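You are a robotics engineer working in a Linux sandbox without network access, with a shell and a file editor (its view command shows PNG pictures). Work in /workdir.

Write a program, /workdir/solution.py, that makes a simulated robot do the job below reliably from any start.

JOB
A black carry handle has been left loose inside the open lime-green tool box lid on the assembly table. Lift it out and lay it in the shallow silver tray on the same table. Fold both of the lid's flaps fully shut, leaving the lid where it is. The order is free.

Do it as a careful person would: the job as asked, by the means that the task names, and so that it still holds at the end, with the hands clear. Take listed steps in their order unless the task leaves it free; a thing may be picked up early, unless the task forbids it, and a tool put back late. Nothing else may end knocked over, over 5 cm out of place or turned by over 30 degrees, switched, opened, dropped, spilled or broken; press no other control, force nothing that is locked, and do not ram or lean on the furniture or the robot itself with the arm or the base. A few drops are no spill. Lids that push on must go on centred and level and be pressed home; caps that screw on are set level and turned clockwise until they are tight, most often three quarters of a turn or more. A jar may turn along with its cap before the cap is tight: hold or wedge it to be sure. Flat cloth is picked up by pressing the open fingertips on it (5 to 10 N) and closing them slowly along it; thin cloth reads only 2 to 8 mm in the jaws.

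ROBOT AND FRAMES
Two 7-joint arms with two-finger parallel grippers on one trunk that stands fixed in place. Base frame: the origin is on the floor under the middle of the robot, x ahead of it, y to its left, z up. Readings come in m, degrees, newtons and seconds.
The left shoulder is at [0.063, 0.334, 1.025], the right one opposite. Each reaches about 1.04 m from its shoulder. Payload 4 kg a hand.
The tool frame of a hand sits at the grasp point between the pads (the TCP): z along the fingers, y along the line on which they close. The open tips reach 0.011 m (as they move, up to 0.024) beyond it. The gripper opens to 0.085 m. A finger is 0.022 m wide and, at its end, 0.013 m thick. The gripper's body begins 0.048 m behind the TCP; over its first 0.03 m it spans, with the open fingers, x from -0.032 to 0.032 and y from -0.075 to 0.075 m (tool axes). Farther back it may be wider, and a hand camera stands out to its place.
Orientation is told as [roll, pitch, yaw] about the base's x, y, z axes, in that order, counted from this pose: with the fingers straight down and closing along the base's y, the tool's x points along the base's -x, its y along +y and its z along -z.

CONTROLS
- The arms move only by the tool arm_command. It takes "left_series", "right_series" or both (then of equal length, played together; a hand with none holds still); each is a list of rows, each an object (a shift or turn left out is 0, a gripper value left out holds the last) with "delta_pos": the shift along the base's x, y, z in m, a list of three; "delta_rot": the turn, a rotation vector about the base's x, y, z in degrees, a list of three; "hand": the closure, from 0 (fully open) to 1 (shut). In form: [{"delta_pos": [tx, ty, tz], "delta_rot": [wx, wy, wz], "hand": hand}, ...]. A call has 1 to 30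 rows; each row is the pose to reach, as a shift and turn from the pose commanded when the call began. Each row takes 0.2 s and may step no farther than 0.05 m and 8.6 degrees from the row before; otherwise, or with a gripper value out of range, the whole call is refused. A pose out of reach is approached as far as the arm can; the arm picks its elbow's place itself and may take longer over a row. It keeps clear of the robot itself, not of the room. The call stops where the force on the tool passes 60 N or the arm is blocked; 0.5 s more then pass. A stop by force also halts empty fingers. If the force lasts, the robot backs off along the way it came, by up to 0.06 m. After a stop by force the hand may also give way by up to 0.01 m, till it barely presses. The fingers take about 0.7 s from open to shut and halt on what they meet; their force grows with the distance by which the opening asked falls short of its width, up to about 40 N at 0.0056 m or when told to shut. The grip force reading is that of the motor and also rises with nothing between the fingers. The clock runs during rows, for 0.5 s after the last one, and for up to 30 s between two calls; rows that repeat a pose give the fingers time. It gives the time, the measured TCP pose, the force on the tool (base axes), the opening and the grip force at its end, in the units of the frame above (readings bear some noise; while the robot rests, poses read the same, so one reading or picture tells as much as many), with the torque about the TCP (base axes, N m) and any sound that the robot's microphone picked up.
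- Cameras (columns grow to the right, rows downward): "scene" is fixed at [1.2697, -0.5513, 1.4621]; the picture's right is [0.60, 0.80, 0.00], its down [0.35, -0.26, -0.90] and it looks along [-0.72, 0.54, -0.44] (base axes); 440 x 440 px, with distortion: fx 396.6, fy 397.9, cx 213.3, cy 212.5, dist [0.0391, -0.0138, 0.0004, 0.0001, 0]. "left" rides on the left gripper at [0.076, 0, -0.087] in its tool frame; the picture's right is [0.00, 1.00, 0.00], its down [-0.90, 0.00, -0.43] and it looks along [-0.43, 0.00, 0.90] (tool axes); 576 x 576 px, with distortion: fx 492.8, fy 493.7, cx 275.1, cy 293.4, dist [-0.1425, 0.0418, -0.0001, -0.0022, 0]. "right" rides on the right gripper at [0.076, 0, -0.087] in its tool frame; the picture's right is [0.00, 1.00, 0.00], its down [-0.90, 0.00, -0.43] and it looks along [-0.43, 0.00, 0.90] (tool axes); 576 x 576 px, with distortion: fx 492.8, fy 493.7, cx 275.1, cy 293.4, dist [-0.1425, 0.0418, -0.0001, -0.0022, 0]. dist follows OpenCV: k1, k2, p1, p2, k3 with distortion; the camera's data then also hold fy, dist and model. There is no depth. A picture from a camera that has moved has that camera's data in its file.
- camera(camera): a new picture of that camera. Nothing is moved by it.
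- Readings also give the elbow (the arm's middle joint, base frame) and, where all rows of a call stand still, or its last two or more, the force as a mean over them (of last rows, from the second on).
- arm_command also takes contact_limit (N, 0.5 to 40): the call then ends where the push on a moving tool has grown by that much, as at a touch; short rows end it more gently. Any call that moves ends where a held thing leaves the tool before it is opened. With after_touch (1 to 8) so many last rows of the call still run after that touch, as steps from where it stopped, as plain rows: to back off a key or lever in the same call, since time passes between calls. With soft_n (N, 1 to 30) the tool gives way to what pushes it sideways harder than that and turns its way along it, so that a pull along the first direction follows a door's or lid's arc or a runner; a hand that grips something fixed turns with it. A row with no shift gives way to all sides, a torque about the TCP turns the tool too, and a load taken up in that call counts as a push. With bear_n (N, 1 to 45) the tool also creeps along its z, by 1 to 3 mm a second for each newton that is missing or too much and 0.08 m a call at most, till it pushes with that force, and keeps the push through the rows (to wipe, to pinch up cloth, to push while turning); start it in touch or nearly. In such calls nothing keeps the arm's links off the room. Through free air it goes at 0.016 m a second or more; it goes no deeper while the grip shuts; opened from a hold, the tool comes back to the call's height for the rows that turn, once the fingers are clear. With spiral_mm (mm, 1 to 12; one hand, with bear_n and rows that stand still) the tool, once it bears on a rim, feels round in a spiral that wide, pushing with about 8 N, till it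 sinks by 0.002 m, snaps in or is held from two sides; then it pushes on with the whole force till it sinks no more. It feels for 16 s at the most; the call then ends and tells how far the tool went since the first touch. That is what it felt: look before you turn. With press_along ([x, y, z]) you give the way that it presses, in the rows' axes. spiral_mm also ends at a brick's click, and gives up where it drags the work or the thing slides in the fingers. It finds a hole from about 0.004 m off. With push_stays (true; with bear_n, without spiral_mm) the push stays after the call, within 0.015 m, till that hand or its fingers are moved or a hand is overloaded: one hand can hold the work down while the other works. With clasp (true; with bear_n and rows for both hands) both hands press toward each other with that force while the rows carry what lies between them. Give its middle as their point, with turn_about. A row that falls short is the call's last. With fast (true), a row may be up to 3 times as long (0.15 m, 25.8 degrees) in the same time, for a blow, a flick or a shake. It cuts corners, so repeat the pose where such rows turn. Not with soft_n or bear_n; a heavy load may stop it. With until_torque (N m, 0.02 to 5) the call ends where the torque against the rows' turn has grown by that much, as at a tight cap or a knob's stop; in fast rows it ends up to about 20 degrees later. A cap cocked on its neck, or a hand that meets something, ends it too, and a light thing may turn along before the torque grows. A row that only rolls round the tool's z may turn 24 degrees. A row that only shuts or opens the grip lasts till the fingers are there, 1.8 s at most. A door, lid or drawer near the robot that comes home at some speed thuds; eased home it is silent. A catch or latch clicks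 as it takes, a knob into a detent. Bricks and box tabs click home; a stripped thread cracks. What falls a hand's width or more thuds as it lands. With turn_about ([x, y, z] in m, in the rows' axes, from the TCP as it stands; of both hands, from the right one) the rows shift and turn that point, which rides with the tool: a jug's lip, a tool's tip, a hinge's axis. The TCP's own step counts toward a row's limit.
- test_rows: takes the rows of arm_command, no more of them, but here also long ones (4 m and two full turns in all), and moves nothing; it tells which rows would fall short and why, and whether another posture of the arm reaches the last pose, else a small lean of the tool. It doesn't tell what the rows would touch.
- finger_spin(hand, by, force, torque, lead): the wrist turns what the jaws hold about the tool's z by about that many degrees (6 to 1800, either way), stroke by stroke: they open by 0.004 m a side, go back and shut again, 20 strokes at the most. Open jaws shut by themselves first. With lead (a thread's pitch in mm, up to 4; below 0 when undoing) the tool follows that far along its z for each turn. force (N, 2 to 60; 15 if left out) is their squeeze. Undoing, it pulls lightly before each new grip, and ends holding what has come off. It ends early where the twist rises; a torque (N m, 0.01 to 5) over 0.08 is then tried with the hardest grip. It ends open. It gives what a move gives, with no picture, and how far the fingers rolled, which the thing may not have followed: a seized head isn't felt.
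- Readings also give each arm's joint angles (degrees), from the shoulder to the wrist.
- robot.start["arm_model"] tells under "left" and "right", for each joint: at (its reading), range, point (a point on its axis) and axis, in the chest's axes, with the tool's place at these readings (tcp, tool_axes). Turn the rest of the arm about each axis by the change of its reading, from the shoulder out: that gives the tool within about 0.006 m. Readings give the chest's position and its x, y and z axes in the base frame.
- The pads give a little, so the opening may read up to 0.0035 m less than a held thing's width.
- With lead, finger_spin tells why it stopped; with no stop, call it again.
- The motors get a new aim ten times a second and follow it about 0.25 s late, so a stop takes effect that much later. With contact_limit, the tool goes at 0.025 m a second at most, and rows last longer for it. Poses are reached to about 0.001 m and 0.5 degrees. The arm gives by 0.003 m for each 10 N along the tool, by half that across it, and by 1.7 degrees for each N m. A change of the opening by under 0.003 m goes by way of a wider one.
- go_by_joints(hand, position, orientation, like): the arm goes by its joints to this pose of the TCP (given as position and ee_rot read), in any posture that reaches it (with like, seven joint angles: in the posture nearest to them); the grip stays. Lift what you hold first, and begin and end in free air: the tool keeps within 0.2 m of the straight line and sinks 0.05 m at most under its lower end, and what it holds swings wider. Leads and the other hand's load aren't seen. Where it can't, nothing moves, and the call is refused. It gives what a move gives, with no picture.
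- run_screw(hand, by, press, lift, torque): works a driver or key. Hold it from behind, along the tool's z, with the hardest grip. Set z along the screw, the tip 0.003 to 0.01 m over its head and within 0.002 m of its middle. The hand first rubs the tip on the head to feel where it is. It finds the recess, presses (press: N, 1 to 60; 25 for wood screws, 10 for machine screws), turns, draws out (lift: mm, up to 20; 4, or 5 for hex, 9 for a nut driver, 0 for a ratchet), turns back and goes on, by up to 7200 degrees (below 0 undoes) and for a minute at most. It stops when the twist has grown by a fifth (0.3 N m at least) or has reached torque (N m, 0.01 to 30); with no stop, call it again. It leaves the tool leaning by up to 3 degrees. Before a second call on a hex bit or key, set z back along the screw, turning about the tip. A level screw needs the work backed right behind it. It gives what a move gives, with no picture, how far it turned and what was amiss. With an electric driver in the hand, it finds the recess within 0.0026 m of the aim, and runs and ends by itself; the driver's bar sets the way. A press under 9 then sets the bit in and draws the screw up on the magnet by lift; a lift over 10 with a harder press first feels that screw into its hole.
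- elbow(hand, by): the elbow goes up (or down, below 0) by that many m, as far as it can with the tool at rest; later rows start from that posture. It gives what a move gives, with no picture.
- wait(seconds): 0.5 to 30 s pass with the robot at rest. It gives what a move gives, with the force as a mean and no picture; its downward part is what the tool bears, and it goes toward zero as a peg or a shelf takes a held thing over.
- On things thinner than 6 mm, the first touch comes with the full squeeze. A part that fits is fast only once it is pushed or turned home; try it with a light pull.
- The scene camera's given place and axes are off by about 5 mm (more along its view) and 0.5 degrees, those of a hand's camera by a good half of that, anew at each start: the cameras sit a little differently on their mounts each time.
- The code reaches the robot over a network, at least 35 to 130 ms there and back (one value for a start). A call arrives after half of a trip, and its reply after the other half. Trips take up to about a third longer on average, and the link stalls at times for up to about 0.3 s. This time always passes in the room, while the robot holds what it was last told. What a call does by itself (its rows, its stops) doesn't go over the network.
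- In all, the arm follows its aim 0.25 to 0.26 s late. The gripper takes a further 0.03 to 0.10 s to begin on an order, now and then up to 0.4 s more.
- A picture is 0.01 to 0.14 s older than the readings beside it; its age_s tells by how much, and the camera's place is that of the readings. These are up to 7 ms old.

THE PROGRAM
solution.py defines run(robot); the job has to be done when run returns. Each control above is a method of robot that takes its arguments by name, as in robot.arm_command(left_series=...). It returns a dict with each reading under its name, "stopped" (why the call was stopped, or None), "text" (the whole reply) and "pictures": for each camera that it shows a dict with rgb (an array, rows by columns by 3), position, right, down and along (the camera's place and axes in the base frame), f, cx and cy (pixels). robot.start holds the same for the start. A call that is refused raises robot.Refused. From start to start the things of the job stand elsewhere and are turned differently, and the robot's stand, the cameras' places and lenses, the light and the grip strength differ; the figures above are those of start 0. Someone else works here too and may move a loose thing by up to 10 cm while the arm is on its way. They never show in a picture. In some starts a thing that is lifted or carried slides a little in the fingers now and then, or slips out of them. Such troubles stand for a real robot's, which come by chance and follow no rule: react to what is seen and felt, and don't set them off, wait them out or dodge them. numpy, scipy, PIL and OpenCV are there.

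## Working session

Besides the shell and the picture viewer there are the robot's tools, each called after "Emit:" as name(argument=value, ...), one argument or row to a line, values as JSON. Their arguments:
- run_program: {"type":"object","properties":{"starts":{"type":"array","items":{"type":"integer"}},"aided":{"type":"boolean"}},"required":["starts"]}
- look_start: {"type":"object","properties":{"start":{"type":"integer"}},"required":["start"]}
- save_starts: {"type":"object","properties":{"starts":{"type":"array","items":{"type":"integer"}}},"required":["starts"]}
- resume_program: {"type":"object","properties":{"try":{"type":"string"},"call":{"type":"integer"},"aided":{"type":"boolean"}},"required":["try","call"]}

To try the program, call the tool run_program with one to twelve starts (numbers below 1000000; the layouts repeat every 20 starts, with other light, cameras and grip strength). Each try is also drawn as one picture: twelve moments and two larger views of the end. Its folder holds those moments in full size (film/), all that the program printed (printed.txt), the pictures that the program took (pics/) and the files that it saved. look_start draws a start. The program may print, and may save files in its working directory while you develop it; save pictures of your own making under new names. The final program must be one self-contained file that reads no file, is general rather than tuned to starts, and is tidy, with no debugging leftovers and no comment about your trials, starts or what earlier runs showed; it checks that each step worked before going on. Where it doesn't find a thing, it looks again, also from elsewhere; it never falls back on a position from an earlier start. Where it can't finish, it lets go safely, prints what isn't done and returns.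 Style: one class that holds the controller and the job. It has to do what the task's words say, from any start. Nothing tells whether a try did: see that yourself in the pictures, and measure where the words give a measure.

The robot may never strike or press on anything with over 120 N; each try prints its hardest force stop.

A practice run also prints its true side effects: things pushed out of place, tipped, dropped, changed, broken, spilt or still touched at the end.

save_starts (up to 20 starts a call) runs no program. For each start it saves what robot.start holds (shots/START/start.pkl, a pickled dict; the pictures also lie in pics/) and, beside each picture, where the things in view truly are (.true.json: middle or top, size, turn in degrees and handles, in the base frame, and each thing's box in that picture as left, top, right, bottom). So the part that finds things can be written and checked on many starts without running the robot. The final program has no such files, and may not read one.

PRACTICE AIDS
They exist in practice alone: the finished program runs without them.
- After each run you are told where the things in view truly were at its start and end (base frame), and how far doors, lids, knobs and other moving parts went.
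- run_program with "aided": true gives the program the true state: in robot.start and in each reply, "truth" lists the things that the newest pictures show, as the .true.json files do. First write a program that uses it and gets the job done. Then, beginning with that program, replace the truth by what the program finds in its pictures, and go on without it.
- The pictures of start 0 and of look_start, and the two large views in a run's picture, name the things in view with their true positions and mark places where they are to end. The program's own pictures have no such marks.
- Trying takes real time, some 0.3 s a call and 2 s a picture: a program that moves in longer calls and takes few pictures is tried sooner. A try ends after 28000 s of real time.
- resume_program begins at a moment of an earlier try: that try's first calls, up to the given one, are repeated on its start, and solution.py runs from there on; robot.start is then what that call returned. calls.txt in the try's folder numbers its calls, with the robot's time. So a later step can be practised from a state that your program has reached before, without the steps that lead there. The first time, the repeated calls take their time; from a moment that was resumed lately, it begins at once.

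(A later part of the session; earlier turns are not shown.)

```bash
cd /workdir/dev; sed -n 330,720p job.py
```

```text
    profile = sample(image, pixels[:, None] + normals[:, None] * offsets[:, None])
    drop = profile[:, :-2] - profile[:, 2:]
    best = 1 + np.argmax((drop * np.exp(-0.5 * (offsets[1:-1] / reach) ** 2))[:, 1:-1], axis=1)
    before, peak, after = (drop[np.arange(len(best)), best + k] for k in (-1, 0, 1))
    return offsets[best + 1] + np.clip(0.5 * (after - before) / np.maximum(2 * peak - before - after, 1e-6), -1, 1), peak


def fit_outline(views, feature, shape, guess, spread, reaches, screens=None):
    """Fits shape(values) to the edges of a feature image; gives the values and the share of the outline on edges."""
    guess, spread = np.array(guess, float), np.array(spread, float)
    values = guess.copy()
    for reach in reaches:
        parts = shape(values)
        variants = [np.vstack(parts)] + [np.vstack(shape(values + step)) for step in np.diag(spread / 1000)]
        rows = []
        for view in views:
            weights, normals = outline(view, parts, screens)
            pixels, *nudged = (project(view, weights @ vertices) for vertices in variants)
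            slopes = [1000 * ((moved - pixels) * normals).sum(axis=1) for moved in nudged]
            rows.append(np.transpose([*edge_offsets(view[feature], pixels, normals, reach), *slopes]))
        rows = np.vstack(rows)
        if len(rows) < 25:
            return guess, 0.0
        miss, strength, slope = rows[:, 0], np.clip(rows[:, 1] / 0.2 - 0.5, 0, 1), rows[:, 2:]
        step = np.zeros(len(values))
        for _ in range(4):
            weight = strength / (1 + (4 * (miss - slope @ step) / reach) ** 2) / (2 + reach)
            step = np.linalg.solve(slope.T * weight @ slope + np.eye(len(values)),
                                   slope.T @ (weight * miss) + (guess - values) / spread)
        values += step * spread
    on_edge = np.minimum(2 * strength, 1) * np.exp(-(1.5 * miss / reach) ** 2)
    leverage = (slope @ np.linalg.inv(slope.T @ slope + 10 * np.eye(len(values))) * slope).sum(axis=1)
    return values, np.average(on_edge, weights=leverage + 0.5 * leverage.mean())


def scan(view, image, height, strips, score, step, yaws):
    """Slides and turns a pattern of strips (x, y, length, width) over a level plane; gives (score, pose), best first.

    score gets each strip's mean of the image, which is NaN where the strip is mostly out of sight.
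    """
    middle, count = on_plane(view, (IMAGE_SIZE / 2,) * 2, height), int(0.4 / step)
    square = np.float32([(0, 0), (2, 0), (2, 2), (0, 2)]) * count
    layers, found = np.dstack([image * view['free'], view['free']]), []
    for yaw in yaws:
        plane = frame(middle, turn(Z, yaw))
        pixels = project(view, placed(plane, np.c_[(square - count) * step, np.zeros(4)]))
        top = cv2.warpPerspective(layers, cv2.getPerspectiveTransform(np.float32(pixels), square), (2 * count,) * 2)
        sums = {size: cv2.blur(top, tuple(int(s / step) | 1 for s in size)) for size in {strip[2:] for strip in strips}}
        means = {size: np.where(s[..., 1] > 0.5, s[..., 0] / (s[..., 1] + 1e-6), np.nan) for size, s in sums.items()}
        scores = np.nan_to_num(score(np.array([np.roll(means[strip[2:]], (-round(strip[1] / step), -round(strip[0] / step)), (0, 1))
                                               for strip in strips])), nan=-1)
        for _ in range(3):
            _, value, _, peak = cv2.minMaxLoc(scores)
            found.append((value, plane @ frame(np.r_[(np.array(peak) - count) * step, 0])))
            cv2.circle(scores, peak, int(0.05 / step), -1, -1)
    return sorted(found, key=lambda item: -item[0])


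class ToolBoxJob:
    """The controller of both arms, and the job that it does with them."""

    def __init__(self, robot):
        self.robot = robot
        self.state = dict(robot.start)
        self.mounts = {hand: np.linalg.inv(self.tool(hand)) @ self.stated_camera(robot.start['pictures'][hand])
                       for hand in PARKING}
        self.lid = self.tray = None
        self.flaps = {1: 90.0, -1: 90.0}
        self.lid_is_empty = False
        self.held = {hand: None for hand in PARKING}
        self.cramped = set()
        self.failed_grasps = []
        self.undone = {'handle': 'the handle is not in the tray', 1: 'the left flap is not shut', -1: 'the right flap is not shut'}

    # The job

    def run(self):
        self.attempt(self.get_ready, self.find_lid, self.find_tray, self.move_handle)
        if self.lid_is_empty:
            self.attempt(self.shut_flaps)
        self.attempt(self.withdraw)
        print('Not done: ' + ', '.join(self.undone.values()) + '.' if self.undone else 'Done.')

    def attempt(self, *steps):
        """Takes the steps in turn, up to the first one that fails."""
        try:
            for step in steps:
                step()
        except (RuntimeError, self.robot.Refused) as trouble:
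            print(f'Stopped: {trouble}.')

    def get_ready(self):
        """Brings both arms into an elbow-up posture and calibrates their cameras on the open fingers."""
        rise = [{'delta_pos': [0, 0, height], 'hand': 0} for height in (0.025, 0.05)]
        self.call('arm_command', left_series=rise, right_series=rise)
        for hand in PARKING:
            self.take_posture(hand)
            self.calibrate(hand, [self.robot.start['pictures'][hand], self.shoot(hand)])

    def move_handle(self):
        """Finds, picks and lays down the handle until it is seen to lie in the tray."""
        expected = placed(self.lid, [HANDLE_SEARCH[0] + (0.97,)])[0]
        for attempt in range(16):
            if attempt and self.nearer_hand(expected) == 'right':
                self.find_lid()
            handle = self.find_handle(expected)
            expected = handle[:3, 3]
            self.lid_is_empty = abs(placed(np.linalg.inv(self.lid), [expected])[0, 1]) > HINGE_Y
            if np.linalg.norm(expected[:2] - self.tray[:2, 3]) < 0.2:
                self.find_tray()
                if self.in_tray(handle):
                    del self.undone['handle']
                    return
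            plan = self.plan_transfer(handle)
            if (plan is None or plan['grip_cost'] > 12) and self.drag_clear(handle):
                continue
            if plan is not None:
                if self.pick(plan):
                    expected = self.deliver(plan)
            elif max(self.flaps.values()) > 45 and self.lid_is_empty:
                self.shut_flaps()  # That makes room for the hand beside the lid.
            else:
                raise RuntimeError('there is no room to grip the handle')
        raise RuntimeError('the handle could not be brought to the tray')

    def drag_clear(self, handle):
        """Sets the shut fingertips on the handle and walks it sideways into the open; tells whether there was a way."""
        for hand in sorted(PARKING, key=lambda hand: hand != self.nearer_hand(handle[:3, 3])):
            path = self.plan_drag(hand, handle)
            if path is None:
                continue
            self.take_turn(hand)
            self.set_opening(hand, 0)
            if not self.travel(hand, path[0] @ frame(-0.03 * Z)):
                continue
            if self.confirm_handle(hand, handle) is not None:
                self.slide(hand, frame(0.004 * Z) @ path[0], guard=2.5, step=0.004)
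                if not self.slide(hand, frame(-0.005 * Z) @ path[0], guard=2.5, step=0.002):
                    path[:, 2, 3] += self.tool(hand)[2, 3] - path[0, 2, 3] - 0.0015
                    self.follow(hand, tool_at(line_through([coordinates(pose) for pose in path], 0.005)[0]), guard=12)
                self.slide(hand, frame(0.005 * Z) @ self.tool(hand) @ frame(-0.025 * Z), guard=10)
            return True
        return False

    def pick(self, plan):
        """Grips the handle as planned, provided that it is still there when the hand arrives."""
        hand, back = plan['hand'], frame(-STANDOFF * Z)
        self.take_turn(hand)
        self.set_opening(hand, plan['opening'])
        if not self.travel(hand, plan['grasp'] @ back):
            self.failed_grasps.append(plan['grasp'])
            return False
        handle = self.confirm_handle(hand, plan['handle'])
        if handle is None:
            return False
        grasp = handle @ np.linalg.inv(plan['handle']) @ plan['grasp']
        self.slide(hand, grasp @ back)
        self.slide(hand, grasp, guard=5)
        short = (grasp[:3, 3] - self.tool(hand)[:3, 3]) @ grasp[:3, 2]
        handle = self.confirm_handle(hand, handle)
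        if handle is not None:
            if short < 0.004 and abs(self.set_opening(hand, 0) - plan['width']) < 0.007:
                self.held[hand] = np.linalg.inv(self.tool(hand)) @ handle
                return True
            self.failed_grasps.append(grasp)
            self.set_opening(hand, plan['opening'])
        self.slide(hand, self.tool(hand) @ back, guard=10)
        return False

    def deliver(self, plan):
        """Carries the gripped handle to the tray or to the handover place; tells where it should now be."""
        hand, place = plan['hand'], plan['place']
        origin, hold = self.tool(hand), self.held[hand]
        if plan['to_tray']:
            place = self.tray_place(hand, plan['width'])
        if self.holding(hand) and (place is None or not self.travel(hand, self.hover(hand, place))):
            self.failed_grasps.append(origin)
            if self.holding(hand):
                self.travel(hand, origin)
        if self.holding(hand):
            self.set_down(hand, 0.045)
        self.held[hand] = None
        where = (self.tool(hand) @ hold)[:3, 3]
        return np.r_[where[:2], self.floor_under(where) + 0.02]

    def hover(self, hand, place):
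        """The pose a little above a place at which the held handle has the most room."""
        poses = frame(np.outer((0.03, 0.024, 0.019), Z)) @ place
        return poses[np.argmax(self.clearance(poses, self.opening(hand), 0.012, self.held[hand]))]

    def tray_place(self, hand, width):
        """Looks past the held handle at the tray; gives the tool pose that lays it there, or None."""
        for shift in (0, -0.06, 0.06):
            if not self.holding(hand) or self.track_tray(self.tray[:3, 3] + shift * X):
                break
        return self.plan_place(hand, self.held[hand][None], np.zeros(1), np.array([width]), True)[1] if self.holding(hand) else None

    def set_down(self, hand, depth):
        """Lowers the held handle until it touches, lets it go and draws the fingers off it."""
        self.slide(hand, frame(-depth * Z) @ self.tool(hand), guard=2.5)
        self.held[hand] = None
        self.set_opening(hand, self.opening(hand) + 0.016)
        self.slide(hand, self.tool(hand) @ frame(-0.035 * Z), guard=8)

    def shut_flaps(self):
        for side in (1, -1):
            for _ in range(3):
                self.find_lid()
                if self.flaps[side] > 45:
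                    self.fold_flap(side)
                if self.flap_is_shut(side):
                    self.undone.pop(side, None)
                    break

    def fold_flap(self, side):
        """Takes the flap's tab loosely between the fingers and eases it down on the inner one."""
        hand, start = 'right', self.flaps[side]
        entry = self.flap_pose(side, start, 0.04, 0.018)
        self.set_opening(hand, 0.04)
        if not (self.travel(hand, frame(0.04 * Z) @ entry) and self.slide(hand, entry, guard=5)):
            self.slide(hand, frame(0.04 * Z) @ entry, guard=10)
            return
        angles = np.r_[start, np.arange(start, 15, -3), np.linspace(15, 5.5, 14)]
        openings = np.interp(angles, [35, 55, 90], [0.05, 0.022, 0.02])
        gaps = np.interp(angles, [60, 90], [0, 0.008])
        self.follow(hand, [self.flap_pose(side, *step) for step in zip(angles, openings, gaps)], 8, openings)
        self.flaps[side] = 0.0
        self.slide(hand, frame(-side * 0.011 * self.lid[:3, 1] - 0.001 * Z) @ self.tool(hand), guard=8, step=0.0004)
        self.slide(hand, self.tool(hand) @ frame(-0.03 * Z), guard=8)

    def flap_pose(self, side, angle, opening, gap):
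        """The tool pose with the tab between the fingers, at a gap from the inner one."""
        leaning = turn(X, side * np.interp(angle, [15, 90], [33, 0]))
        axes = leaning @ turn(Y, np.interp(angle, [10, 90], [-12, -22])) @ CAMERA_OUTWARD
        tab = placed(flap_frame(side, angle), [TAB_RADIUS * Y])[0]
        overlap = np.interp(angle, [40, 90], [0.014, 0.016])
        tips = tab + leaning @ (side * (opening / 2 - gap) * Y - overlap * Z)
        return self.lid @ frame(tips - fingertip(opening) * axes[:, 2], axes)

    def flap_is_shut(self, side):
        """Feels for the flap's free edge with the shut fingertips."""
        hand = 'right'
        tips = self.lid @ tool_at((-0.03, side * 0.052, SHUT_FLAP_TOP, 0, -10, 0))
        touching = frame(0.0019 * Z) @ tips @ frame(-fingertip(0) * Z)
        self.set_opening(hand, 0)
        if not self.travel(hand, frame(0.03 * Z) @ touching):
            return False
        touched = not self.slide(hand, frame(-0.008 * Z) @ touching, guard=3, step=0.002)
        height = self.tool(hand)[2, 3] - touching[2, 3]
        self.slide(hand, frame(0.03 * Z) @ touching)
        return touched and height < 0.003

    def withdraw(self):
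        """Lays down what a hand still holds and parks both hands."""
        for hand in PARKING:
            if self.holding(hand):
                self.set_down(hand, 0.35)
            if self.lid is not None and self.travel(hand, tool_at(PARKING[hand])):
                self.set_opening(hand, FULL_OPEN)

    # Finding things

    @staticmethod
    def stated_camera(shot):
        return frame(shot['position'], np.transpose([shot['right'], shot['down'], shot['along']]))

    @staticmethod
    def undistorted(shot, camera):
        """A view: feature images for an ideal lens, the pixels that show the scene, and the camera's pose."""
        lens = np.array([[shot['f'], 0, shot['cx']], [0, shot.get('fy', shot['f']), shot['cy']], [0, 0, 1]])
        ideal = np.array([[FOCAL, 0, IMAGE_SIZE / 2], [0, FOCAL, IMAGE_SIZE / 2], [0, 0, 1]])
        u, v = cv2.initUndistortRectifyMap(lens, np.array(shot.get('dist', np.zeros(5)), float), None, ideal,
                                           (IMAGE_SIZE, IMAGE_SIZE), cv2.CV_32FC1)
        rgb = cv2.remap(shot['rgb'], u, v, cv2.INTER_LINEAR, borderMode=cv2.BORDER_REPLICATE).astype(np.float32)
        rows, columns = shot['rgb'].shape[:2]
        lime = 1.6 * np.maximum(rgb[..., 1] - rgb[..., 2], 0) / (rgb[..., 1] + 40)
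        dark = -np.log(rgb.max(axis=2) + 15) - 0.8 * lime
        return {'camera': camera, 'free': np.float32((u > 1) & (u < columns - 2) & (v > 1) & (v < rows - 2)),
                'dark': cv2.morphologyEx(dark, cv2.MORPH_OPEN, cv2.getStructuringElement(cv2.MORPH_ELLIPSE, (7, 7))),
                'lines': np.minimum(cv2.morphologyEx(dark, cv2.MORPH_TOPHAT, np.ones((11, 11), np.uint8)), 0.5),
                'lime': cv2.morphologyEx(np.minimum(lime, 0.6), cv2.MORPH_OPEN, np.ones((13, 13), np.uint8)),
                'red': np.log(rgb[..., 0] + 15)}

    def shoot(self, hand):
        return self.call('camera', camera=hand)['pictures'][hand]

    def calibrate(self, hand, shots):
        """Corrects the camera's place on the hand by where the open pads appear."""
        mount = self.mounts[hand]
        views = [self.undistorted(shot, np.eye(4)) for shot in shots]
        for view in views:
            view['free'] = np.zeros_like(view['free'])
            view['free'][:560, 105:535] = 1

        def seen_from_camera(values):
            return frame(values[:3], turn(values[3:])) @ np.linalg.inv(mount)

        fits = [fit_outline(views, 'dark', lambda values: [placed(seen_from_camera(values), pad) for pad in PADS],
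                            (0, 0, depth, 0, 0, 0), [0.004] * 3 + [0.3] * 3, (24, 16, 10, 6, 4, 3))
                for depth in (-0.004, 0, 0.004)]
        values, quality = max(fits, key=lambda result: result[1])
        if quality > 0.4:
            self.mounts[hand] = np.linalg.inv(seen_from_camera(values))

    def picture(self, hand):
        """A view of the hand's camera, with the fingers and what they hold masked out."""
        shot, tool = self.shoot(hand), self.tool(hand)
        view = self.undistorted(shot, tool @ self.mounts[hand])
        half = self.opening(hand) / 2
        links = [(-0.02, 0.02, half, half + 0.03, -0.05, -0.022), (-0.02, 0.02, 0.04, 0.075, -0.07, -0.035)]
        boxes = list(gripper_boxes(2 * half)[:6]) + mirrored(links)
        parts = [placed(tool, corners(box + np.tile([-0.002, 0.002], 3))) for box in boxes]
        if self.held[hand] is not None:
            parts += [placed(tool @ self.held[hand], corners(box)) for box in HANDLE_BOXES]
        view['free'] *= 1 - silhouette(view, parts)
        return view

    def look_at(self, hand, target, distance, slant=np.zeros(3)):
        """A view of a point from above, slanting either way along a level vector; None if there is no room."""
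        self.take_turn(hand)
        loaded = self.holding(hand)
        ranges, pitches, rolls, aims = grid(distance + 0.06 * loaded + np.arange(-0.08, 0.13, 0.04), np.arange(-42, 32, 6),
                                            np.arange(-36, 37, 6), (-21, 21) if loaded else (0,))
        sights = turn(X, rolls) @ turn(Y, pitches) @ LOOKING_DOWN
        eyes = target - ranges[:, None] * sights[:, :, 2]
        tools = frame(eyes, sights @ turn(Y, aims) @ turn(X, -10.0 * loaded)) @ np.linalg.inv(self.mounts[hand])
        costs = np.abs(ranges - distance - 0.06 * loaded) / 0.04
        costs += sum(3 * hidden(eyes, target + 0.02 * way, self.obstacles()) for way in (X, -X, Y, -Y, 0 * Z))
        costs += np.minimum(*(angle_between(sights[:, :, 2], way * slant - Z) for way in (-1, 1))) / 6
        costs[strain(hand, tools) > -0.02] = np.inf
        opening = self.opening(hand) if loaded else FULL_OPEN
        best, _ = cheapest(costs, lambda chosen: 3 * tightness(
            self.clearance(tools[chosen], opening, 0.04, self.held[hand]) - 0.01, 0.03), 50)
        if best is None or not self.travel(hand, tools[best]):
            return None
        if not loaded:
            self.set_opening(hand, FULL_OPEN)
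        return self.picture(hand)

    def find_lid(self):
        """Measures the lid's pose and the angles of its flaps."""
        for shift in (0, 0.15, -0.15):
            if self.lid is not None:
                break
            parking = frame(shift * Y) @ tool_at(PARKING['right'])
            self.slide('right', parking, step=0.04)
            self.lid = self.guess_lid(self.picture('right'))
        if self.lid is None:
            raise RuntimeError('the lid is not to be seen')
        for distance in (0.38, 0.44, 0.34):
            targets = placed(self.lid, [(0.06, 0, HINGE_Z), (-0.13, 0, HINGE_Z)])
            views = [view for view in (self.look_at('right', target, distance) for target in targets) if view]
            values, quality = self.fit_lid(views) if views else (None, 0)
            if quality > 0.4:
                self.lid = frame((values[0], values[1], 0), turn(Z, values[2]))
                self.flaps = {1: values[3], -1: values[4]}
                return
        raise RuntimeError('the lid could not be measured')

    def fit_lid(self, views):
        """The lid's x, y, yaw and flap angles by its outline, y refined by the dividers in sight; and the quality."""
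        fits = [fit_outline(views, 'lime', lid_parts, (*self.lid[:2, 3], heading(self.lid), *angles),
                            (0.02, 0.02, 3, *(8 if angle else 0.1 for angle in angles)), (30, 20, 14, 10, 6, 4, 3))
                for angles in itertools.product((0, 90), repeat=2)]
        values, quality = max(fits, key=lambda fit: fit[1] - 0.001 * np.abs(fit[0][3:] - list(self.flaps.values())).sum())
        dividers = np.array([DIVIDER_Y, -DIVIDER_Y])[values[3:] > 45]
        if not len(dividers):
            return values, quality
        shifts = np.arange(-0.008, 0.0081, 0.0005)
        flank, shift, divider, along = grid((0, -0.0035, 0.0035), shifts, dividers, np.arange(-0.17, 0.171, 0.005))
        points = placed(frame((values[0], values[1], DIVIDER_TOP), turn(Z, values[2])), np.c_[along, divider + shift + flank, 0 * along])
        reds = np.concatenate([sample(view['red'], project(view, points.reshape(3 * len(shifts), -1, 3))) for view in views], axis=1)
        top, *flanks = reds.reshape(3, len(shifts), -1)
        values[1] += shifts[np.argmax((top - np.maximum(*flanks)).clip(-0.3, 0.3).mean(axis=1))]
        return fit_outline(views, 'lime', lid_parts, values, (0.02, 0.00002, 3, *np.where(values[3:] > 45, 8, 0.1)), (6, 4, 3))

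    @staticmethod
    def guess_lid(view):
        """The pose at which the open lid best covers the largest lime patch, or None."""
        patches = cv2.findContours(np.uint8((view['lime'] > 0.5) * view['free']), cv2.RETR_EXTERNAL, cv2.CHAIN_APPROX_SIMPLE)[0]
        patch = max(patches, key=cv2.contourArea, default=None)
        if patch is None or cv2.contourArea(patch) < 15000:
            return None
        lime = cv2.fillConvexPoly(np.zeros_like(view['free']), cv2.convexHull(patch), 1)
        middle = on_plane(view, np.argwhere(lime).mean(axis=0)[::-1], HINGE_Z)

        def mismatch(values):
            return (np.abs(silhouette(view, lid_parts((*values, 90, 90))) - lime) * view['free']).sum()

        shifts = np.transpose(grid(np.arange(-0.2, 0.21, 0.025), np.arange(-0.1, 0.11, 0.025), 0))
        simplex = min(np.r_[middle[:2], 0] + shifts, key=mismatch) + np.vstack([np.zeros(3), np.diag([0.02, 0.02, 5])])
```

```bash
cd /workdir/dev; sed -n 720,1160p job.py
```

```text
        simplex = min(np.r_[middle[:2], 0] + shifts, key=mismatch) + np.vstack([np.zeros(3), np.diag([0.02, 0.02, 5])])
        x, y, yaw = minimize(mismatch, simplex[0], method='Nelder-Mead', options={'initial_simplex': simplex, 'maxfev': 150}).x
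        return frame((x, y, 0), turn(Z, yaw))

    def find_tray(self):
        spots = list(placed(self.lid, [spot + (TABLE_TOP,) for spot in TRAY_SEARCH]))
        if not any(self.track_tray(spot) for spot in ([] if self.tray is None else [self.tray[:3, 3]]) + spots):
            raise RuntimeError('the tray is not to be seen')

    def track_tray(self, target):
        """Looks at a point, and then at the tray, until a view finds the tray where the one before did."""
        distance = 0.5 if self.tray is None else 0.4
        known = self.tray
        for _ in range(3):
            view = self.look_at('left', target, distance)
            tray = view and self.spot_tray(view)
            if tray is None:
                return False
            if known is not None and np.linalg.norm(tray[:3, 3] - known[:3, 3]) < 0.012:
                self.tray = tray
                return True
            known, target, distance = tray, tray[:3, 3], distance - 0.04
        return False

    def spot_tray(self, view):
        """The tray's pose by the thin dark line of its rim, or None."""
        length, width = TRAY_HALF
        strips = [(x * length, y * width, 0.065, 0.004) for x in (-0.62, 0, 0.62) for y in (-1, 1)]
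        strips += [(x * length, y * width, 0.004, 0.045) for x in (-1, 1) for y in (-0.45, 0.45)]

        def score(means):
            return np.sqrt(np.nan_to_num(means, nan=0.04).clip(0)).mean(axis=0) ** 2

        _, rough = scan(view, view['lines'], TRAY_RIM - 0.004, strips, score, 0.003, range(0, 180, 3))[0]
        yaws = heading(rough) + np.arange(-3, 4)
        value, tray = scan(view, view['lines'], TRAY_RIM - 0.004, strips, score, 0.0015, yaws)[0]
        return frame((*tray[:2, 3], TRAY_FLOOR), tray[:3, :3]) if value > 0.15 else None

    def find_handle(self, expected):
        """The handle's pose from two views, looking first where it is expected and then all over the station."""
        spots = placed(self.lid, [spot + (1.1,) for spot in HANDLE_SEARCH])
        spots[:, 2] = [self.floor_under(spot) + 0.02 for spot in spots]
        for target in [expected, expected] + sorted(spots, key=lambda spot: np.linalg.norm(spot - expected)):
            hand = self.nearer_hand(target)
            first = self.look_at(hand, target, 0.32)
            for guess in self.spot_handle(first) if first else []:
                second = self.look_at(hand, guess[:3, 3], 0.28, 0.55 * unit(np.cross(Z, guess[:3, 0])))
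                handle, quality = self.fit_any_way_up([first, second], guess @ frame(BAR_MIDDLE)) if second else (None, 0)
                if quality > 0.5 and self.ends_on_edges([first, second], handle) > 0.3:
                    return handle
        raise RuntimeError('the handle is not to be seen')

    def spot_handle(self, view):
        """The likeliest poses of the handle in one view: dark bars of its size whose outline fits."""
        strips = [(x, 0, 0.05, 0.008) for x in (-0.05, 0, 0.05)] + [(0, y, 0.09, 0.008) for y in (-0.025, 0.025)]
        strips += [(x, 0, 0.016, 0.016) for x in (-0.108, 0.108)]

        def score(means):
            bar = np.fmin.reduce(means[:3]) + 0 * means[1]
            contrasts = np.nan_to_num(bar - means[3:], nan=0.3).clip(-1, 1)
            return contrasts[:2].min(axis=0) + 0.5 * contrasts.sum(axis=0) + 0 * bar

        found = sum((scan(view, view['dark'], height, strips, score, 0.003, range(0, 180, 6)) for height in (0.885, 0.98, 1.05)), [])
        bars = []
        for value, bar in sorted(found, key=lambda item: -item[0]):
            pixel = project(view, bar[:3, 3])
            new = all(np.linalg.norm(pixel - project(view, other[:3, 3])) > 60 for other in bars)
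            if value > 0.7 and len(bars) < 4 and new and -0.01 < bar[2, 3] - self.floor_under(bar[:3, 3] + 0.08 * Z) < 0.07:
                bars.append(bar)
        fits = sorted((self.fit_any_way_up([view], bar) for bar in bars), key=lambda result: -result[1])
        return [handle for handle, quality in fits[:2] if quality > 0.4]

    def fit_handle(self, views, guess, spread, reaches):
        def pose(values):
            return frame(guess[:3, 3] + values[:3], turn(values[3:]) @ guess[:3, :3])

        values, quality = fit_outline(views, 'dark', lambda values: [placed(p, part) for p in [pose(values)] for part in HANDLE_PARTS],
                                      np.zeros(6), spread, reaches, self.obstacles(0))
        return pose(values), quality

    def fit_any_way_up(self, views, bar):
        """The best fit of the handle round a guess of its bar; lying flat counts as likelier than leaning or floating."""
        def rated(guess, flat):
            spread = (0.02, 0.02, 0.0002, 0.3, 0.3, 15) if flat else (0.02, 0.02, 0.03, 20, 20, 15)
            handle, quality = self.fit_handle(views, guess, spread, (24, 16, 10, 6, 4, 3))
            if not flat:
                afloat = least_gap(solids(handle[None], HANDLE_BOXES), self.obstacles(0), 0.05)[0]
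                quality *= 0.55 + 0.15 * len(views) * np.exp(-(afloat * len(views) / 0.02) ** 2)
            return handle, quality * self.share_in_sight(views, handle) ** 0.5, flat

        floor = frame(self.floor_under(bar[:3, 3]) * Z, turn(Z, heading(bar)))
        fits = [rated(bar @ frame(axes=turn(X, roll)) @ frame(-BAR_MIDDLE), False) for roll in range(0, 360, 90 // len(views))]
        for roll in range(0, 360, 90):
            lying = resting(floor, roll)
            middle = placed(lying, [BAR_MIDDLE])[0]
            fits.append(rated(frame(on_plane(views[0], project(views[0], bar[:3, 3]), middle[2]) - middle) @ lying, True))
        best, _, flat = max(fits, key=lambda fit: fit[1])
        fits += [rated(best @ frame(shift * X), flat) for shift in (-0.018, 0.018)]
        return max(fits, key=lambda fit: fit[1])[:2]

    def share_in_sight(self, views, handle):
        points = placed(handle, BAR_MIDDLE + np.outer(np.linspace(-0.08, 0.08, 9), X))
        return np.mean([sample(view['free'], project(view, points[None])) * ~hidden(view['camera'][:3, 3], points, self.obstacles(0))
                        for view in views])

    def ends_on_edges(self, views, handle):
        """How much of the outline of the handle's ends lies on edges; a mere dark strip has no such ends."""
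        parts, on_edge, facing = [placed(handle, part) for part in HANDLE_PARTS], [], []
        for view in views:
            weights, normals = outline(view, parts, self.obstacles(0))
            pixels, moved = (project(view, weights @ np.vstack(parts) + shift * handle[:3, 0]) for shift in (0, 0.001))
            miss, strength = edge_offsets(view['dark'], pixels, normals, 3)
            on_edge.extend(np.clip(strength / 0.1 - 1, 0, 1) * np.exp(-(miss / 2) ** 2))
            facing.extend(((moved - pixels) * normals).sum(axis=1) ** 2 + 1e-9)
        return np.average(on_edge, weights=facing)

    def confirm_handle(self, hand, handle):
        """The handle's pose in a new close view, or None if it is no longer where it was."""
        seen, quality = self.fit_handle([self.picture(hand)], handle, (0.003, 0.003, 0.0003, 0.2, 0.2, 1.5), (24, 16, 12, 8, 8))
        moved = np.linalg.norm(placed(seen, HANDLE_POINTS) - placed(handle, HANDLE_POINTS), axis=1).max()
        return seen if quality > 0.4 and moved < 0.005 else None

    def in_tray(self, handle):
        points = placed(np.linalg.inv(self.tray) @ handle, HANDLE_POINTS)
        return (np.abs(points[:, :2]) < TRAY_HALF).all() and abs(points[:, 2].min()) < 0.006 and abs(handle[2, 0]) < 0.04

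    # Planning

    def obstacles(self, play=LID_PLAY):
        """Everything that stands still, as solids; the station is widened by the lid's play in its nest."""
        station = np.array(STATION_BOXES + mirrored(STATION_BOXES_EITHER_SIDE)) + (-play, play, 0, 0, 0, 0)
        groups = [solids(self.lid, station), solids(self.lid, LID_BOXES + mirrored(LID_BOXES_EITHER_SIDE))]
        groups += [solids(self.lid @ flap_frame(side, angle), FLAP_BOXES) for side, angle in self.flaps.items()]
        if self.tray is not None:
            (x, y), rim = TRAY_HALF, TRAY_RIM - TRAY_FLOOR
            groups.append(solids(self.tray, [(-x, x, -y, y, -0.004, 0), (-x - 0.002, 0.003 - x, -y, y, 0, rim),
                                             (x - 0.003, x + 0.002, -y, y, 0, rim)] + mirrored([(-x, x, y - 0.003, y + 0.002, 0, rim)])))
        return joined(groups)

    def floor_under(self, point):
        """The height of the highest surface straight below a point."""
        poses, halves = self.obstacles(0)
        local = placed(np.linalg.inv(poses), [point])[:, 0]
        below = (np.abs(local[:, :2]) < halves[:, :2]).all(axis=1) & (local[:, 2] > halves[:, 2]) & (poses[:, 2, 2] > 0.99)
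        return np.max((poses[:, 2, 3] + halves[:, 2])[below], initial=TABLE_TOP)

    def clearance(self, tools, openings, far, hold=None):
        groups = [solids(tools, gripper_boxes(openings))]
        if hold is not None:
            groups.append(solids(tools @ hold, HANDLE_BOXES))
        return least_gap(joined(groups), self.obstacles(), far)

    def nearer_hand(self, point):
        return 'left' if placed(np.linalg.inv(self.lid), [point])[0, 1] > 0.19 else 'right'

    def plan_transfer(self, handle):
        """The best grasp and place: the tray if a hand reaches both, or else the handover place."""
        plans, handover = [], placed(self.lid, [HANDOVER_SPOTS[0] + (TABLE_TOP,)])[0]
        handover_cost = 15 if np.linalg.norm(handle[:3, 3] - handover) > 0.05 else 45
        for hand in PARKING:
            grasps, costs, openings, widths = self.plan_grasps(hand, handle)
            for to_tray in (True, False) if hand == 'left' else (False,):
                best, place, cost = self.plan_place(hand, np.linalg.inv(grasps) @ handle, costs, widths, to_tray)
                if best is not None:
                    plans.append({'hand': hand, 'handle': handle, 'grasp': grasps[best], 'opening': openings[best],
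                                  'width': widths[best], 'grip_cost': costs[best], 'place': place, 'to_tray': to_tray,
                                  'cost': cost + handover_cost * (not to_tray)})
        return min(plans, key=lambda plan: plan['cost'], default=None)

    def plan_grasps(self, hand, handle):
        """For each way of approach the best grasp that has room: poses, costs, openings and expected widths."""
        options = [self.site_grasps(handle, *site) for site in GRIP_SITES]
        grasps, costs, openings, widths = (np.concatenate(column) for column in zip(*options))
        costs += sum(strain_cost(hand, pose) for pose in (grasps, grasps @ frame(-STANDOFF * Z), frame(0.07 * Z) @ grasps))
        for failed in self.failed_grasps:
            apart = np.linalg.norm(grasps[..., :3, 3] - failed[:3, 3], axis=-1) / 0.008
            costs += 4 * np.exp(-apart ** 2 - (angle_between(grasps[..., :3, 2], failed[:3, 2]) / 10) ** 2)
        for pose, opening in ((grasps, openings), (grasps, widths), (grasps @ frame(-0.03 * Z), openings)):
            live = np.isfinite(costs)
            costs[live] += tightness(self.clearance(pose[live], opening[live], 0.008), 0.008) / 2
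        ways = np.nonzero(np.isfinite(costs).any(axis=1))[0]
        best = ways, costs[ways].argmin(axis=1)
        return grasps[best], costs[best], openings[best], widths[best]

    @staticmethod
    def site_grasps(handle, middle, section, cost, needs_back):
        """Grasps across one site of the handle, a row for each way of approach and a column for each depth and gap."""
        middle, sides = placed(handle, [middle])[0], np.array(section) @ handle[:3, :3].T
        lengthwise, section = unit(np.cross(*sides)), np.linalg.norm(sides, axis=1)
        usable = abs(lengthwise[2]) < 0.75 and (handle[2, 2] < -0.5 or not needs_back)
        rolls, pitches, ways = (column[:, None] for column in grid(np.arange(-48, 49, 4) if usable else [],
                                                                   (-30, -18, -8, 0, 8, 18, 30), (-1, 1)))
        overlaps, choice = grid((0.006, 0.009, 0.013, 0.018), range(5))
        gaps = np.array([(0.012, 0.012), (0.006, 0.006), (0.003, 0.006), (0.006, 0.003), (0.003, 0.003)])[choice]
        down = unit(lengthwise * lengthwise[2] - Z)
        level = np.transpose([lengthwise, np.cross(down, lengthwise), down])
        square = level @ turn(Z, 90 - 90 * ways) @ turn(X, rolls)
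        across, deep = np.abs(square[..., 1] @ sides.T), np.abs(square[..., 2] @ sides.T)
        facing = (across / section).argmax(axis=-1)[..., None]
        skew = np.degrees(np.arccos(np.clip((across / section).max(axis=-1), 0, 1)))
        widths = 2 * across.sum(axis=-1) - 0.002 * np.sin(np.radians(2 * skew))
        openings = widths + gaps.sum(axis=1)
        beyond = overlaps + (np.take_along_axis(deep, facing, -1) - np.take_along_axis(deep, 1 - facing, -1))[..., 0]
        along = (beyond - 0.008 * np.abs(np.sin(np.radians(pitches)))) / np.cos(np.radians(pitches)) - fingertip(widths)
        shift = (gaps[:, 0] - gaps[:, 1])[:, None] / 2 * Y + along[..., None] * Z
        grasps = frame(middle, square @ turn(Y, pitches)) @ frame(shift)
        costs = (cost + np.interp(overlaps, (0.006, 0.009, 0.013, 0.018), (5, 2.2, 0.6, 0)) + (0.003 / gaps).sum(axis=1) ** 2 / 2
                 + (skew / 25) ** 2 + (pitches / 20) ** 2)
        return grasps, costs, openings, np.broadcast_to(widths, costs.shape)

    def plan_place(self, hand, holds, hold_costs, widths, to_tray):
        """The best hold (by index), the tool pose that lays the handle down with it, and their cost."""
        if to_tray:
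            spots, spot_costs = self.tray @ frame(np.outer((0, -0.016, 0.016, -0.029, 0.029), Y)), np.array([0, 2, 2, 6, 6])
        else:
            spots = self.lid @ frame([spot + (TABLE_TOP,) for spot in HANDOVER_SPOTS])
            spot_costs = 30 * np.linalg.norm(spots[:, :3, 3] - spots[0, :3, 3], axis=1)
        spot, yaws, rolls, pitches = grid(range(len(spots)), (0, 180), np.arange(-180, 180, 5), (0, -8, 8) if to_tray else (0,))
        rests = resting(spots[spot] @ frame(axes=turn(Z, yaws)), rolls, pitches)
        rest_costs = spot_costs[spot] + np.minimum((((rolls + 45) % 90 - 45) / 8) ** 2, 8) + (pitches / 3) ** 2
        releases = np.linalg.inv(holds)
        hold, rest = np.nonzero(releases[:, :3, 2] @ rests[:, 2, :3].T < -0.55)
        tools = rests[rest] @ releases[hold]

        def extra_cost(chosen):
            places, opening = tools[chosen], widths[hold[chosen]] + 0.016
            poses = (places, frame(0.03 * Z) @ places, places @ frame(-0.035 * Z))
            gaps = np.min([self.clearance(frame(0.004 * Z) @ pose, opening, 0.02) for pose in poses], axis=0)
            return tightness(gaps - 0.003, 0.017) + np.max([strain_cost(hand, pose) for pose in poses[1:]], axis=0)

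        best, cost = cheapest(hold_costs[hold] + rest_costs[rest] + strain_cost(hand, tools), extra_cost, 500)
        return (None, None, cost) if best is None else (hold[best], tools[best], cost)

    def plan_drag(self, hand, handle):
        """Tool poses that draw the handle 36 mm sideways, or None. They zigzag, since a straight pull would tip it."""
        spots = np.array([spot for spot, low, high in DRAG_SITES if low <= np.clip(handle[2, 2], -1, 1) <= high])
        options = grid((-1, 1), range(len(spots)), (0, 0.3, 0.6, 0.85), (-0.02, 0.02), (0, 90, 180, 270),
                       range(-10, 56, 5), (0, 1 / 6), range(-36, 37, 9))
        half_height, half_width = np.abs(handle[2, 1:3]) @ [(0.0132, 0.0075), (0.0075, 0.0132)]

        def walk(step, sides, sites, insets, strokes, yaws, leans, rightings, pitches):
            """The tool poses at a step, and how far the handle has moved by then."""
            level = turn(Z, heading(handle) + 90 - 90 * sides)
            shifts = step % 2 * strokes[:, None] * level[:, :, 0] - 0.009 * step * level[:, :, 1]
            contacts = placed(handle, spots[sites]) + half_height * Z - half_width * insets[:, None] * level[:, :, 1]
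            axes = level @ turn(X, leans * (1 - step * rightings)) @ turn(Y, pitches) @ turn(Z, yaws) @ CAMERA_OUTWARD
            down = -axes[:, 2]
            lowest = np.clip(down / 0.3, -1, 1) * (0.006, 0.009, fingertip(0) - 0.005) + 0.005 * down
            return frame(contacts + shifts, axes) @ frame(-lowest), shifts

        def extra_cost(chosen):
            totals = np.zeros(len(chosen))
            for step in range(5):
                live = np.isfinite(totals)
                tools, shifts = walk(step, *(option[chosen[live]] for option in options))
                gaps = self.clearance(tools, 0.0, 0.006)
                if step:
                    moved = solids(frame(shifts + 0.01 * Z) @ handle, HANDLE_BOXES)
                    gaps = np.minimum(gaps, least_gap(moved, self.obstacles(0), 0.006))
                totals[live] += tightness(gaps, 0.006) + strain_cost(hand, tools @ frame(-0.03 * Z))
                if np.isinf(totals).all():
                    break
            return totals

        _, sites, insets, _, _, leans, _, pitches = options
        costs = 50 * np.abs(spots[sites, 0]) + 3 * insets ** 2 + (np.abs(leans) + np.abs(pitches)) / 10
        best, _ = cheapest(costs + strain_cost(hand, walk(0, *options)[0]), extra_cost, 1000)
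        return None if best is None else np.array([walk(step, *(option[[best]] for option in options))[0][0] for step in range(5)])

    def plan_route(self, hand, goal):
        """Tool coordinates along a way to the goal, or None. Failing a plain one, it leads past the parking place."""
        ends, parking = [self.tool(hand), goal], tool_at(PARKING[hand])
        route = self.plain_route(hand, np.array(ends))
        if route is None:
            out, back = (self.plain_route(hand, np.array([end, parking])) or self.way_out(hand, end) for end in ends)
            route = out and back and out + back[::-1]
        return route and line_through(route, 0.01)[0]

    def way_out(self, hand, pose):
        """The corners of a way from a hemmed-in pose to the parking place, or None, found by a tree of random moves."""
        opening, hold, root = self.opening(hand), self.held[hand], coordinates(pose)
        first_gap, most_strain = self.clearance(pose[None], opening, 0.01, hold)[0], max(strain(hand, pose), 0) + 0.03
        scale, random = np.repeat([1, 250], 3), np.random.default_rng(0)

        def free(points):
            """Whether tool coordinates have room, the more the farther they are from the start."""
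            wanted = np.minimum(first_gap - 0.002 + 0.15 * np.linalg.norm((points - root) / scale, axis=1), 0.008)
            tools = tool_at(points)
            return (self.clearance(tools, opening, 0.01, hold) > wanted) & (strain(hand, tools) < most_strain)

        def in_sight(start, end):
            return free(line_through([start, end], 0.005)[0]).all()

        paths = [[root]]
        for _ in range(120):
            tips = np.array([path[-1] for path in paths])
            crowding = np.exp(-cdist(tips / scale, tips / scale, 'sqeuclidean') / 0.04 ** 2).sum(axis=1)
            odds = np.exp(40 * (tips[:, 2] - root[2])) / crowding ** 2
            parents = random.choice(len(paths), 24, p=odds / odds.sum())
            moves = scale * unit(random.normal(size=(24, 1, 6)) ** 3) * np.arange(0, 0.07, 0.005)[:, None]
            points = tips[parents, None] + moves
            steps = free(points.reshape(-1, 6)).reshape(24, -1).cumprod(axis=1).sum(axis=1) - 1
            paths += [paths[parent] + [line[step]] for parent, line, step in zip(parents, points, steps) if step > 1]
            rest = max(paths[-24:], key=lambda path: path[-1][2]) + [PARKING[hand]]
            if in_sight(*rest[-2:]):
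                route = [rest.pop(0)]
                while rest:
                    skip = next((k for k in range(len(rest) - 1, 0, -1) if in_sight(route[-1], rest[k])), 0)
                    route, rest = route + [rest[skip]], rest[skip + 1:]
                return route
        return None

    def plain_route(self, hand, ends):
        """The corners of a short and roomy way between two poses, or None: straight, or else up, over and down."""
        opening, hold = self.opening(hand), self.held[hand]
        wanted = 0.03 if hold is None else 0.04
        end_gaps = self.clearance(ends, opening, wanted, hold)
        least = min(end_gaps.min() - 0.003, 0.004)
        most_strain = max(strain(hand, ends).max(), 0) + 0.03

        @functools.cache
        def leg_cost(start, end):
            if start == end:
                return 0
            tools = tool_at(line_through([start, end], 0.01)[0])
            if strain(hand, tools).max() > most_strain:
                return np.inf
            gaps = self.clearance(tools, opening, wanted, hold)
            return 0.06 * ((1 - gaps[1:] / wanted) ** 2).sum() if gaps.min() > least else np.inf

        def cruise_cost(chosen):
            route, total = routes[chosen[0]], 0
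            for index in (1, 3, 2):
                total += leg_cost(*route[index:index + 2]) if np.isfinite(total) else 0
            return np.array([total])

        def climbs(pose, gap, height, back, pitch):
            point = coordinates(pose)
            rise = max(height - point[2], 0)
            for way in (np.r_[Z, 0, 0, 0], np.r_[pose[:3, 2] / pose[2, 2], 0, 0, 0]):
                top = point + way * rise - (back, 0, 0, 0, max(point[4] - pitch, 0), 0)
                yield [tuple(point), tuple(point + way * min(rise, 0.06 if gap < 0.006 else 0.015)), tuple(top)]

        routes = [[tuple(coordinates(pose)) for pose in ends for _ in range(3)]]
        for cruise in itertools.product(np.arange(0.96, 1.3, 0.04), (0, 0.06, 0.12), (90, -22)):
            routes += [up + down[::-1] for up, down in itertools.product(*(climbs(*end, *cruise) for end in zip(ends, end_gaps)))]
        costs = [line_through(route, 1)[1] + leg_cost(*route[:2]) + leg_cost(*route[4:]) for route in routes]
        best, _ = cheapest(np.array(costs), cruise_cost, 1)
        return None if best is None else routes[best]

    # Moving

    def call(self, control, **arguments):
        reply = getattr(self.robot, control)(**arguments)
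        self.state.update(reply)
        return reply

    def tool(self, hand):
        turned = Rotation.from_euler('xyz', self.state[f'{hand}_ee_rot'], degrees=True).as_matrix()
        return frame(self.state[f'{hand}_position'], turned @ FINGERS_DOWN)

    def opening(self, hand):
        return float(np.clip(self.state[f'{hand}_grip_width'], 0, FULL_OPEN))

    def holding(self, hand):
        if self.opening(hand) < 0.008:
            self.held[hand] = None
        return self.held[hand] is not None

    def set_opening(self, hand, width):
        if abs(width - self.opening(hand)) > 0.001:
            self.call('arm_command', **{f'{hand}_series': [{'hand': float(np.clip(1 - width / FULL_OPEN, 0, 1))}]})
        return self.opening(hand)

    def take_posture(self, hand):
        """Parks the arm by its joints, with the elbow up."""
        parking = tool_at(PARKING[hand])
        turned = Rotation.from_matrix(parking[:3, :3] @ FINGERS_DOWN).as_euler('xyz', degrees=True)
        try:
            self.call('go_by_joints', hand=hand, position=parking[:3, 3].tolist(), orientation=turned.tolist(), like=ELBOW_UP)
        except self.robot.Refused:
            self.slide(hand, parking, step=0.03)
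        self.cramped.discard(hand)

    def take_turn(self, hand):
        """Parks the other hand, so that this one has the room to itself."""
        for other, parking in PARKING.items():
            if other != hand and np.linalg.norm(self.tool(other)[:3, 3] - parking[:3]) > 0.02:
                self.travel(other, tool_at(parking))

    def follow(self, hand, poses, guard=None, openings=None):
        """Runs through the poses, ending at a touch of guard newtons; tells whether it got to the last one."""
        for start in range(0, len(poses), 30):
            now, rows = self.tool(hand), []
            for index, pose in enumerate(poses[start:start + 30], start):
                rows.append({'delta_pos': (pose[:3, 3] - now[:3, 3]).tolist(),
                             'delta_rot': Rotation.from_matrix(pose[:3, :3] @ now[:3, :3].T).as_rotvec(degrees=True).tolist()})
                if openings is not None:
                    rows[-1]['hand'] = float(1 - openings[index] / FULL_OPEN)
            reply = self.call('arm_command', **{f'{hand}_series': rows}, **({'contact_limit': guard} if guard else {}))
            if reply['stopped']:
                return False
            miss = np.linalg.inv(self.tool(hand)) @ pose
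            if np.linalg.norm(miss[:3, 3]) > 0.008 or Rotation.from_matrix(miss[:3, :3]).magnitude() > np.radians(4):
                self.cramped.add(hand)
                return False
        return True

    def slide(self, hand, goal, guard=None, step=0.008):
        """Goes straight to a pose."""
        return self.follow(hand, tool_at(line_through([coordinates(self.tool(hand)), coordinates(goal)], step)[0][1:]), guard)

    def travel(self, hand, goal):
        """Goes to a pose and tells whether it arrived. An arm that has fallen short first gets a fresh posture."""
        for _ in range(2):
            if hand in self.cramped and self.go_round(hand, tool_at(PARKING[hand])):
                self.take_posture(hand)
            arrived = self.go_round(hand, goal)
            if arrived or hand not in self.cramped:
                break
        return arrived

    def go_round(self, hand, goal):
        """Goes round the obstacles to a pose, slowly and by feel where it is narrow; tells whether it arrived."""
        route = self.plan_route(hand, goal)
        if route is None:
            return False
        poses, loaded = tool_at(route), self.held[hand] is not None
        gaps = self.clearance(poses, self.opening(hand), 0.04, self.held[hand])
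        narrow = np.convolve(gaps < 0.012, np.ones(5), 'full')[2:-2] > 0
        for is_narrow, stretch in itertools.groupby(range(1, len(poses)), key=lambda index: narrow[index]):
            stretch = list(stretch)
            stride = 1 if is_narrow else 2 if gaps[stretch].min() < 0.02 else 3
            if not self.follow(hand, poses[stretch[::-stride][::-1]], 7 if is_narrow else None):
                return False
        return self.holding(hand) == loaded


def run(robot):
    ToolBoxJob(robot).run()
```

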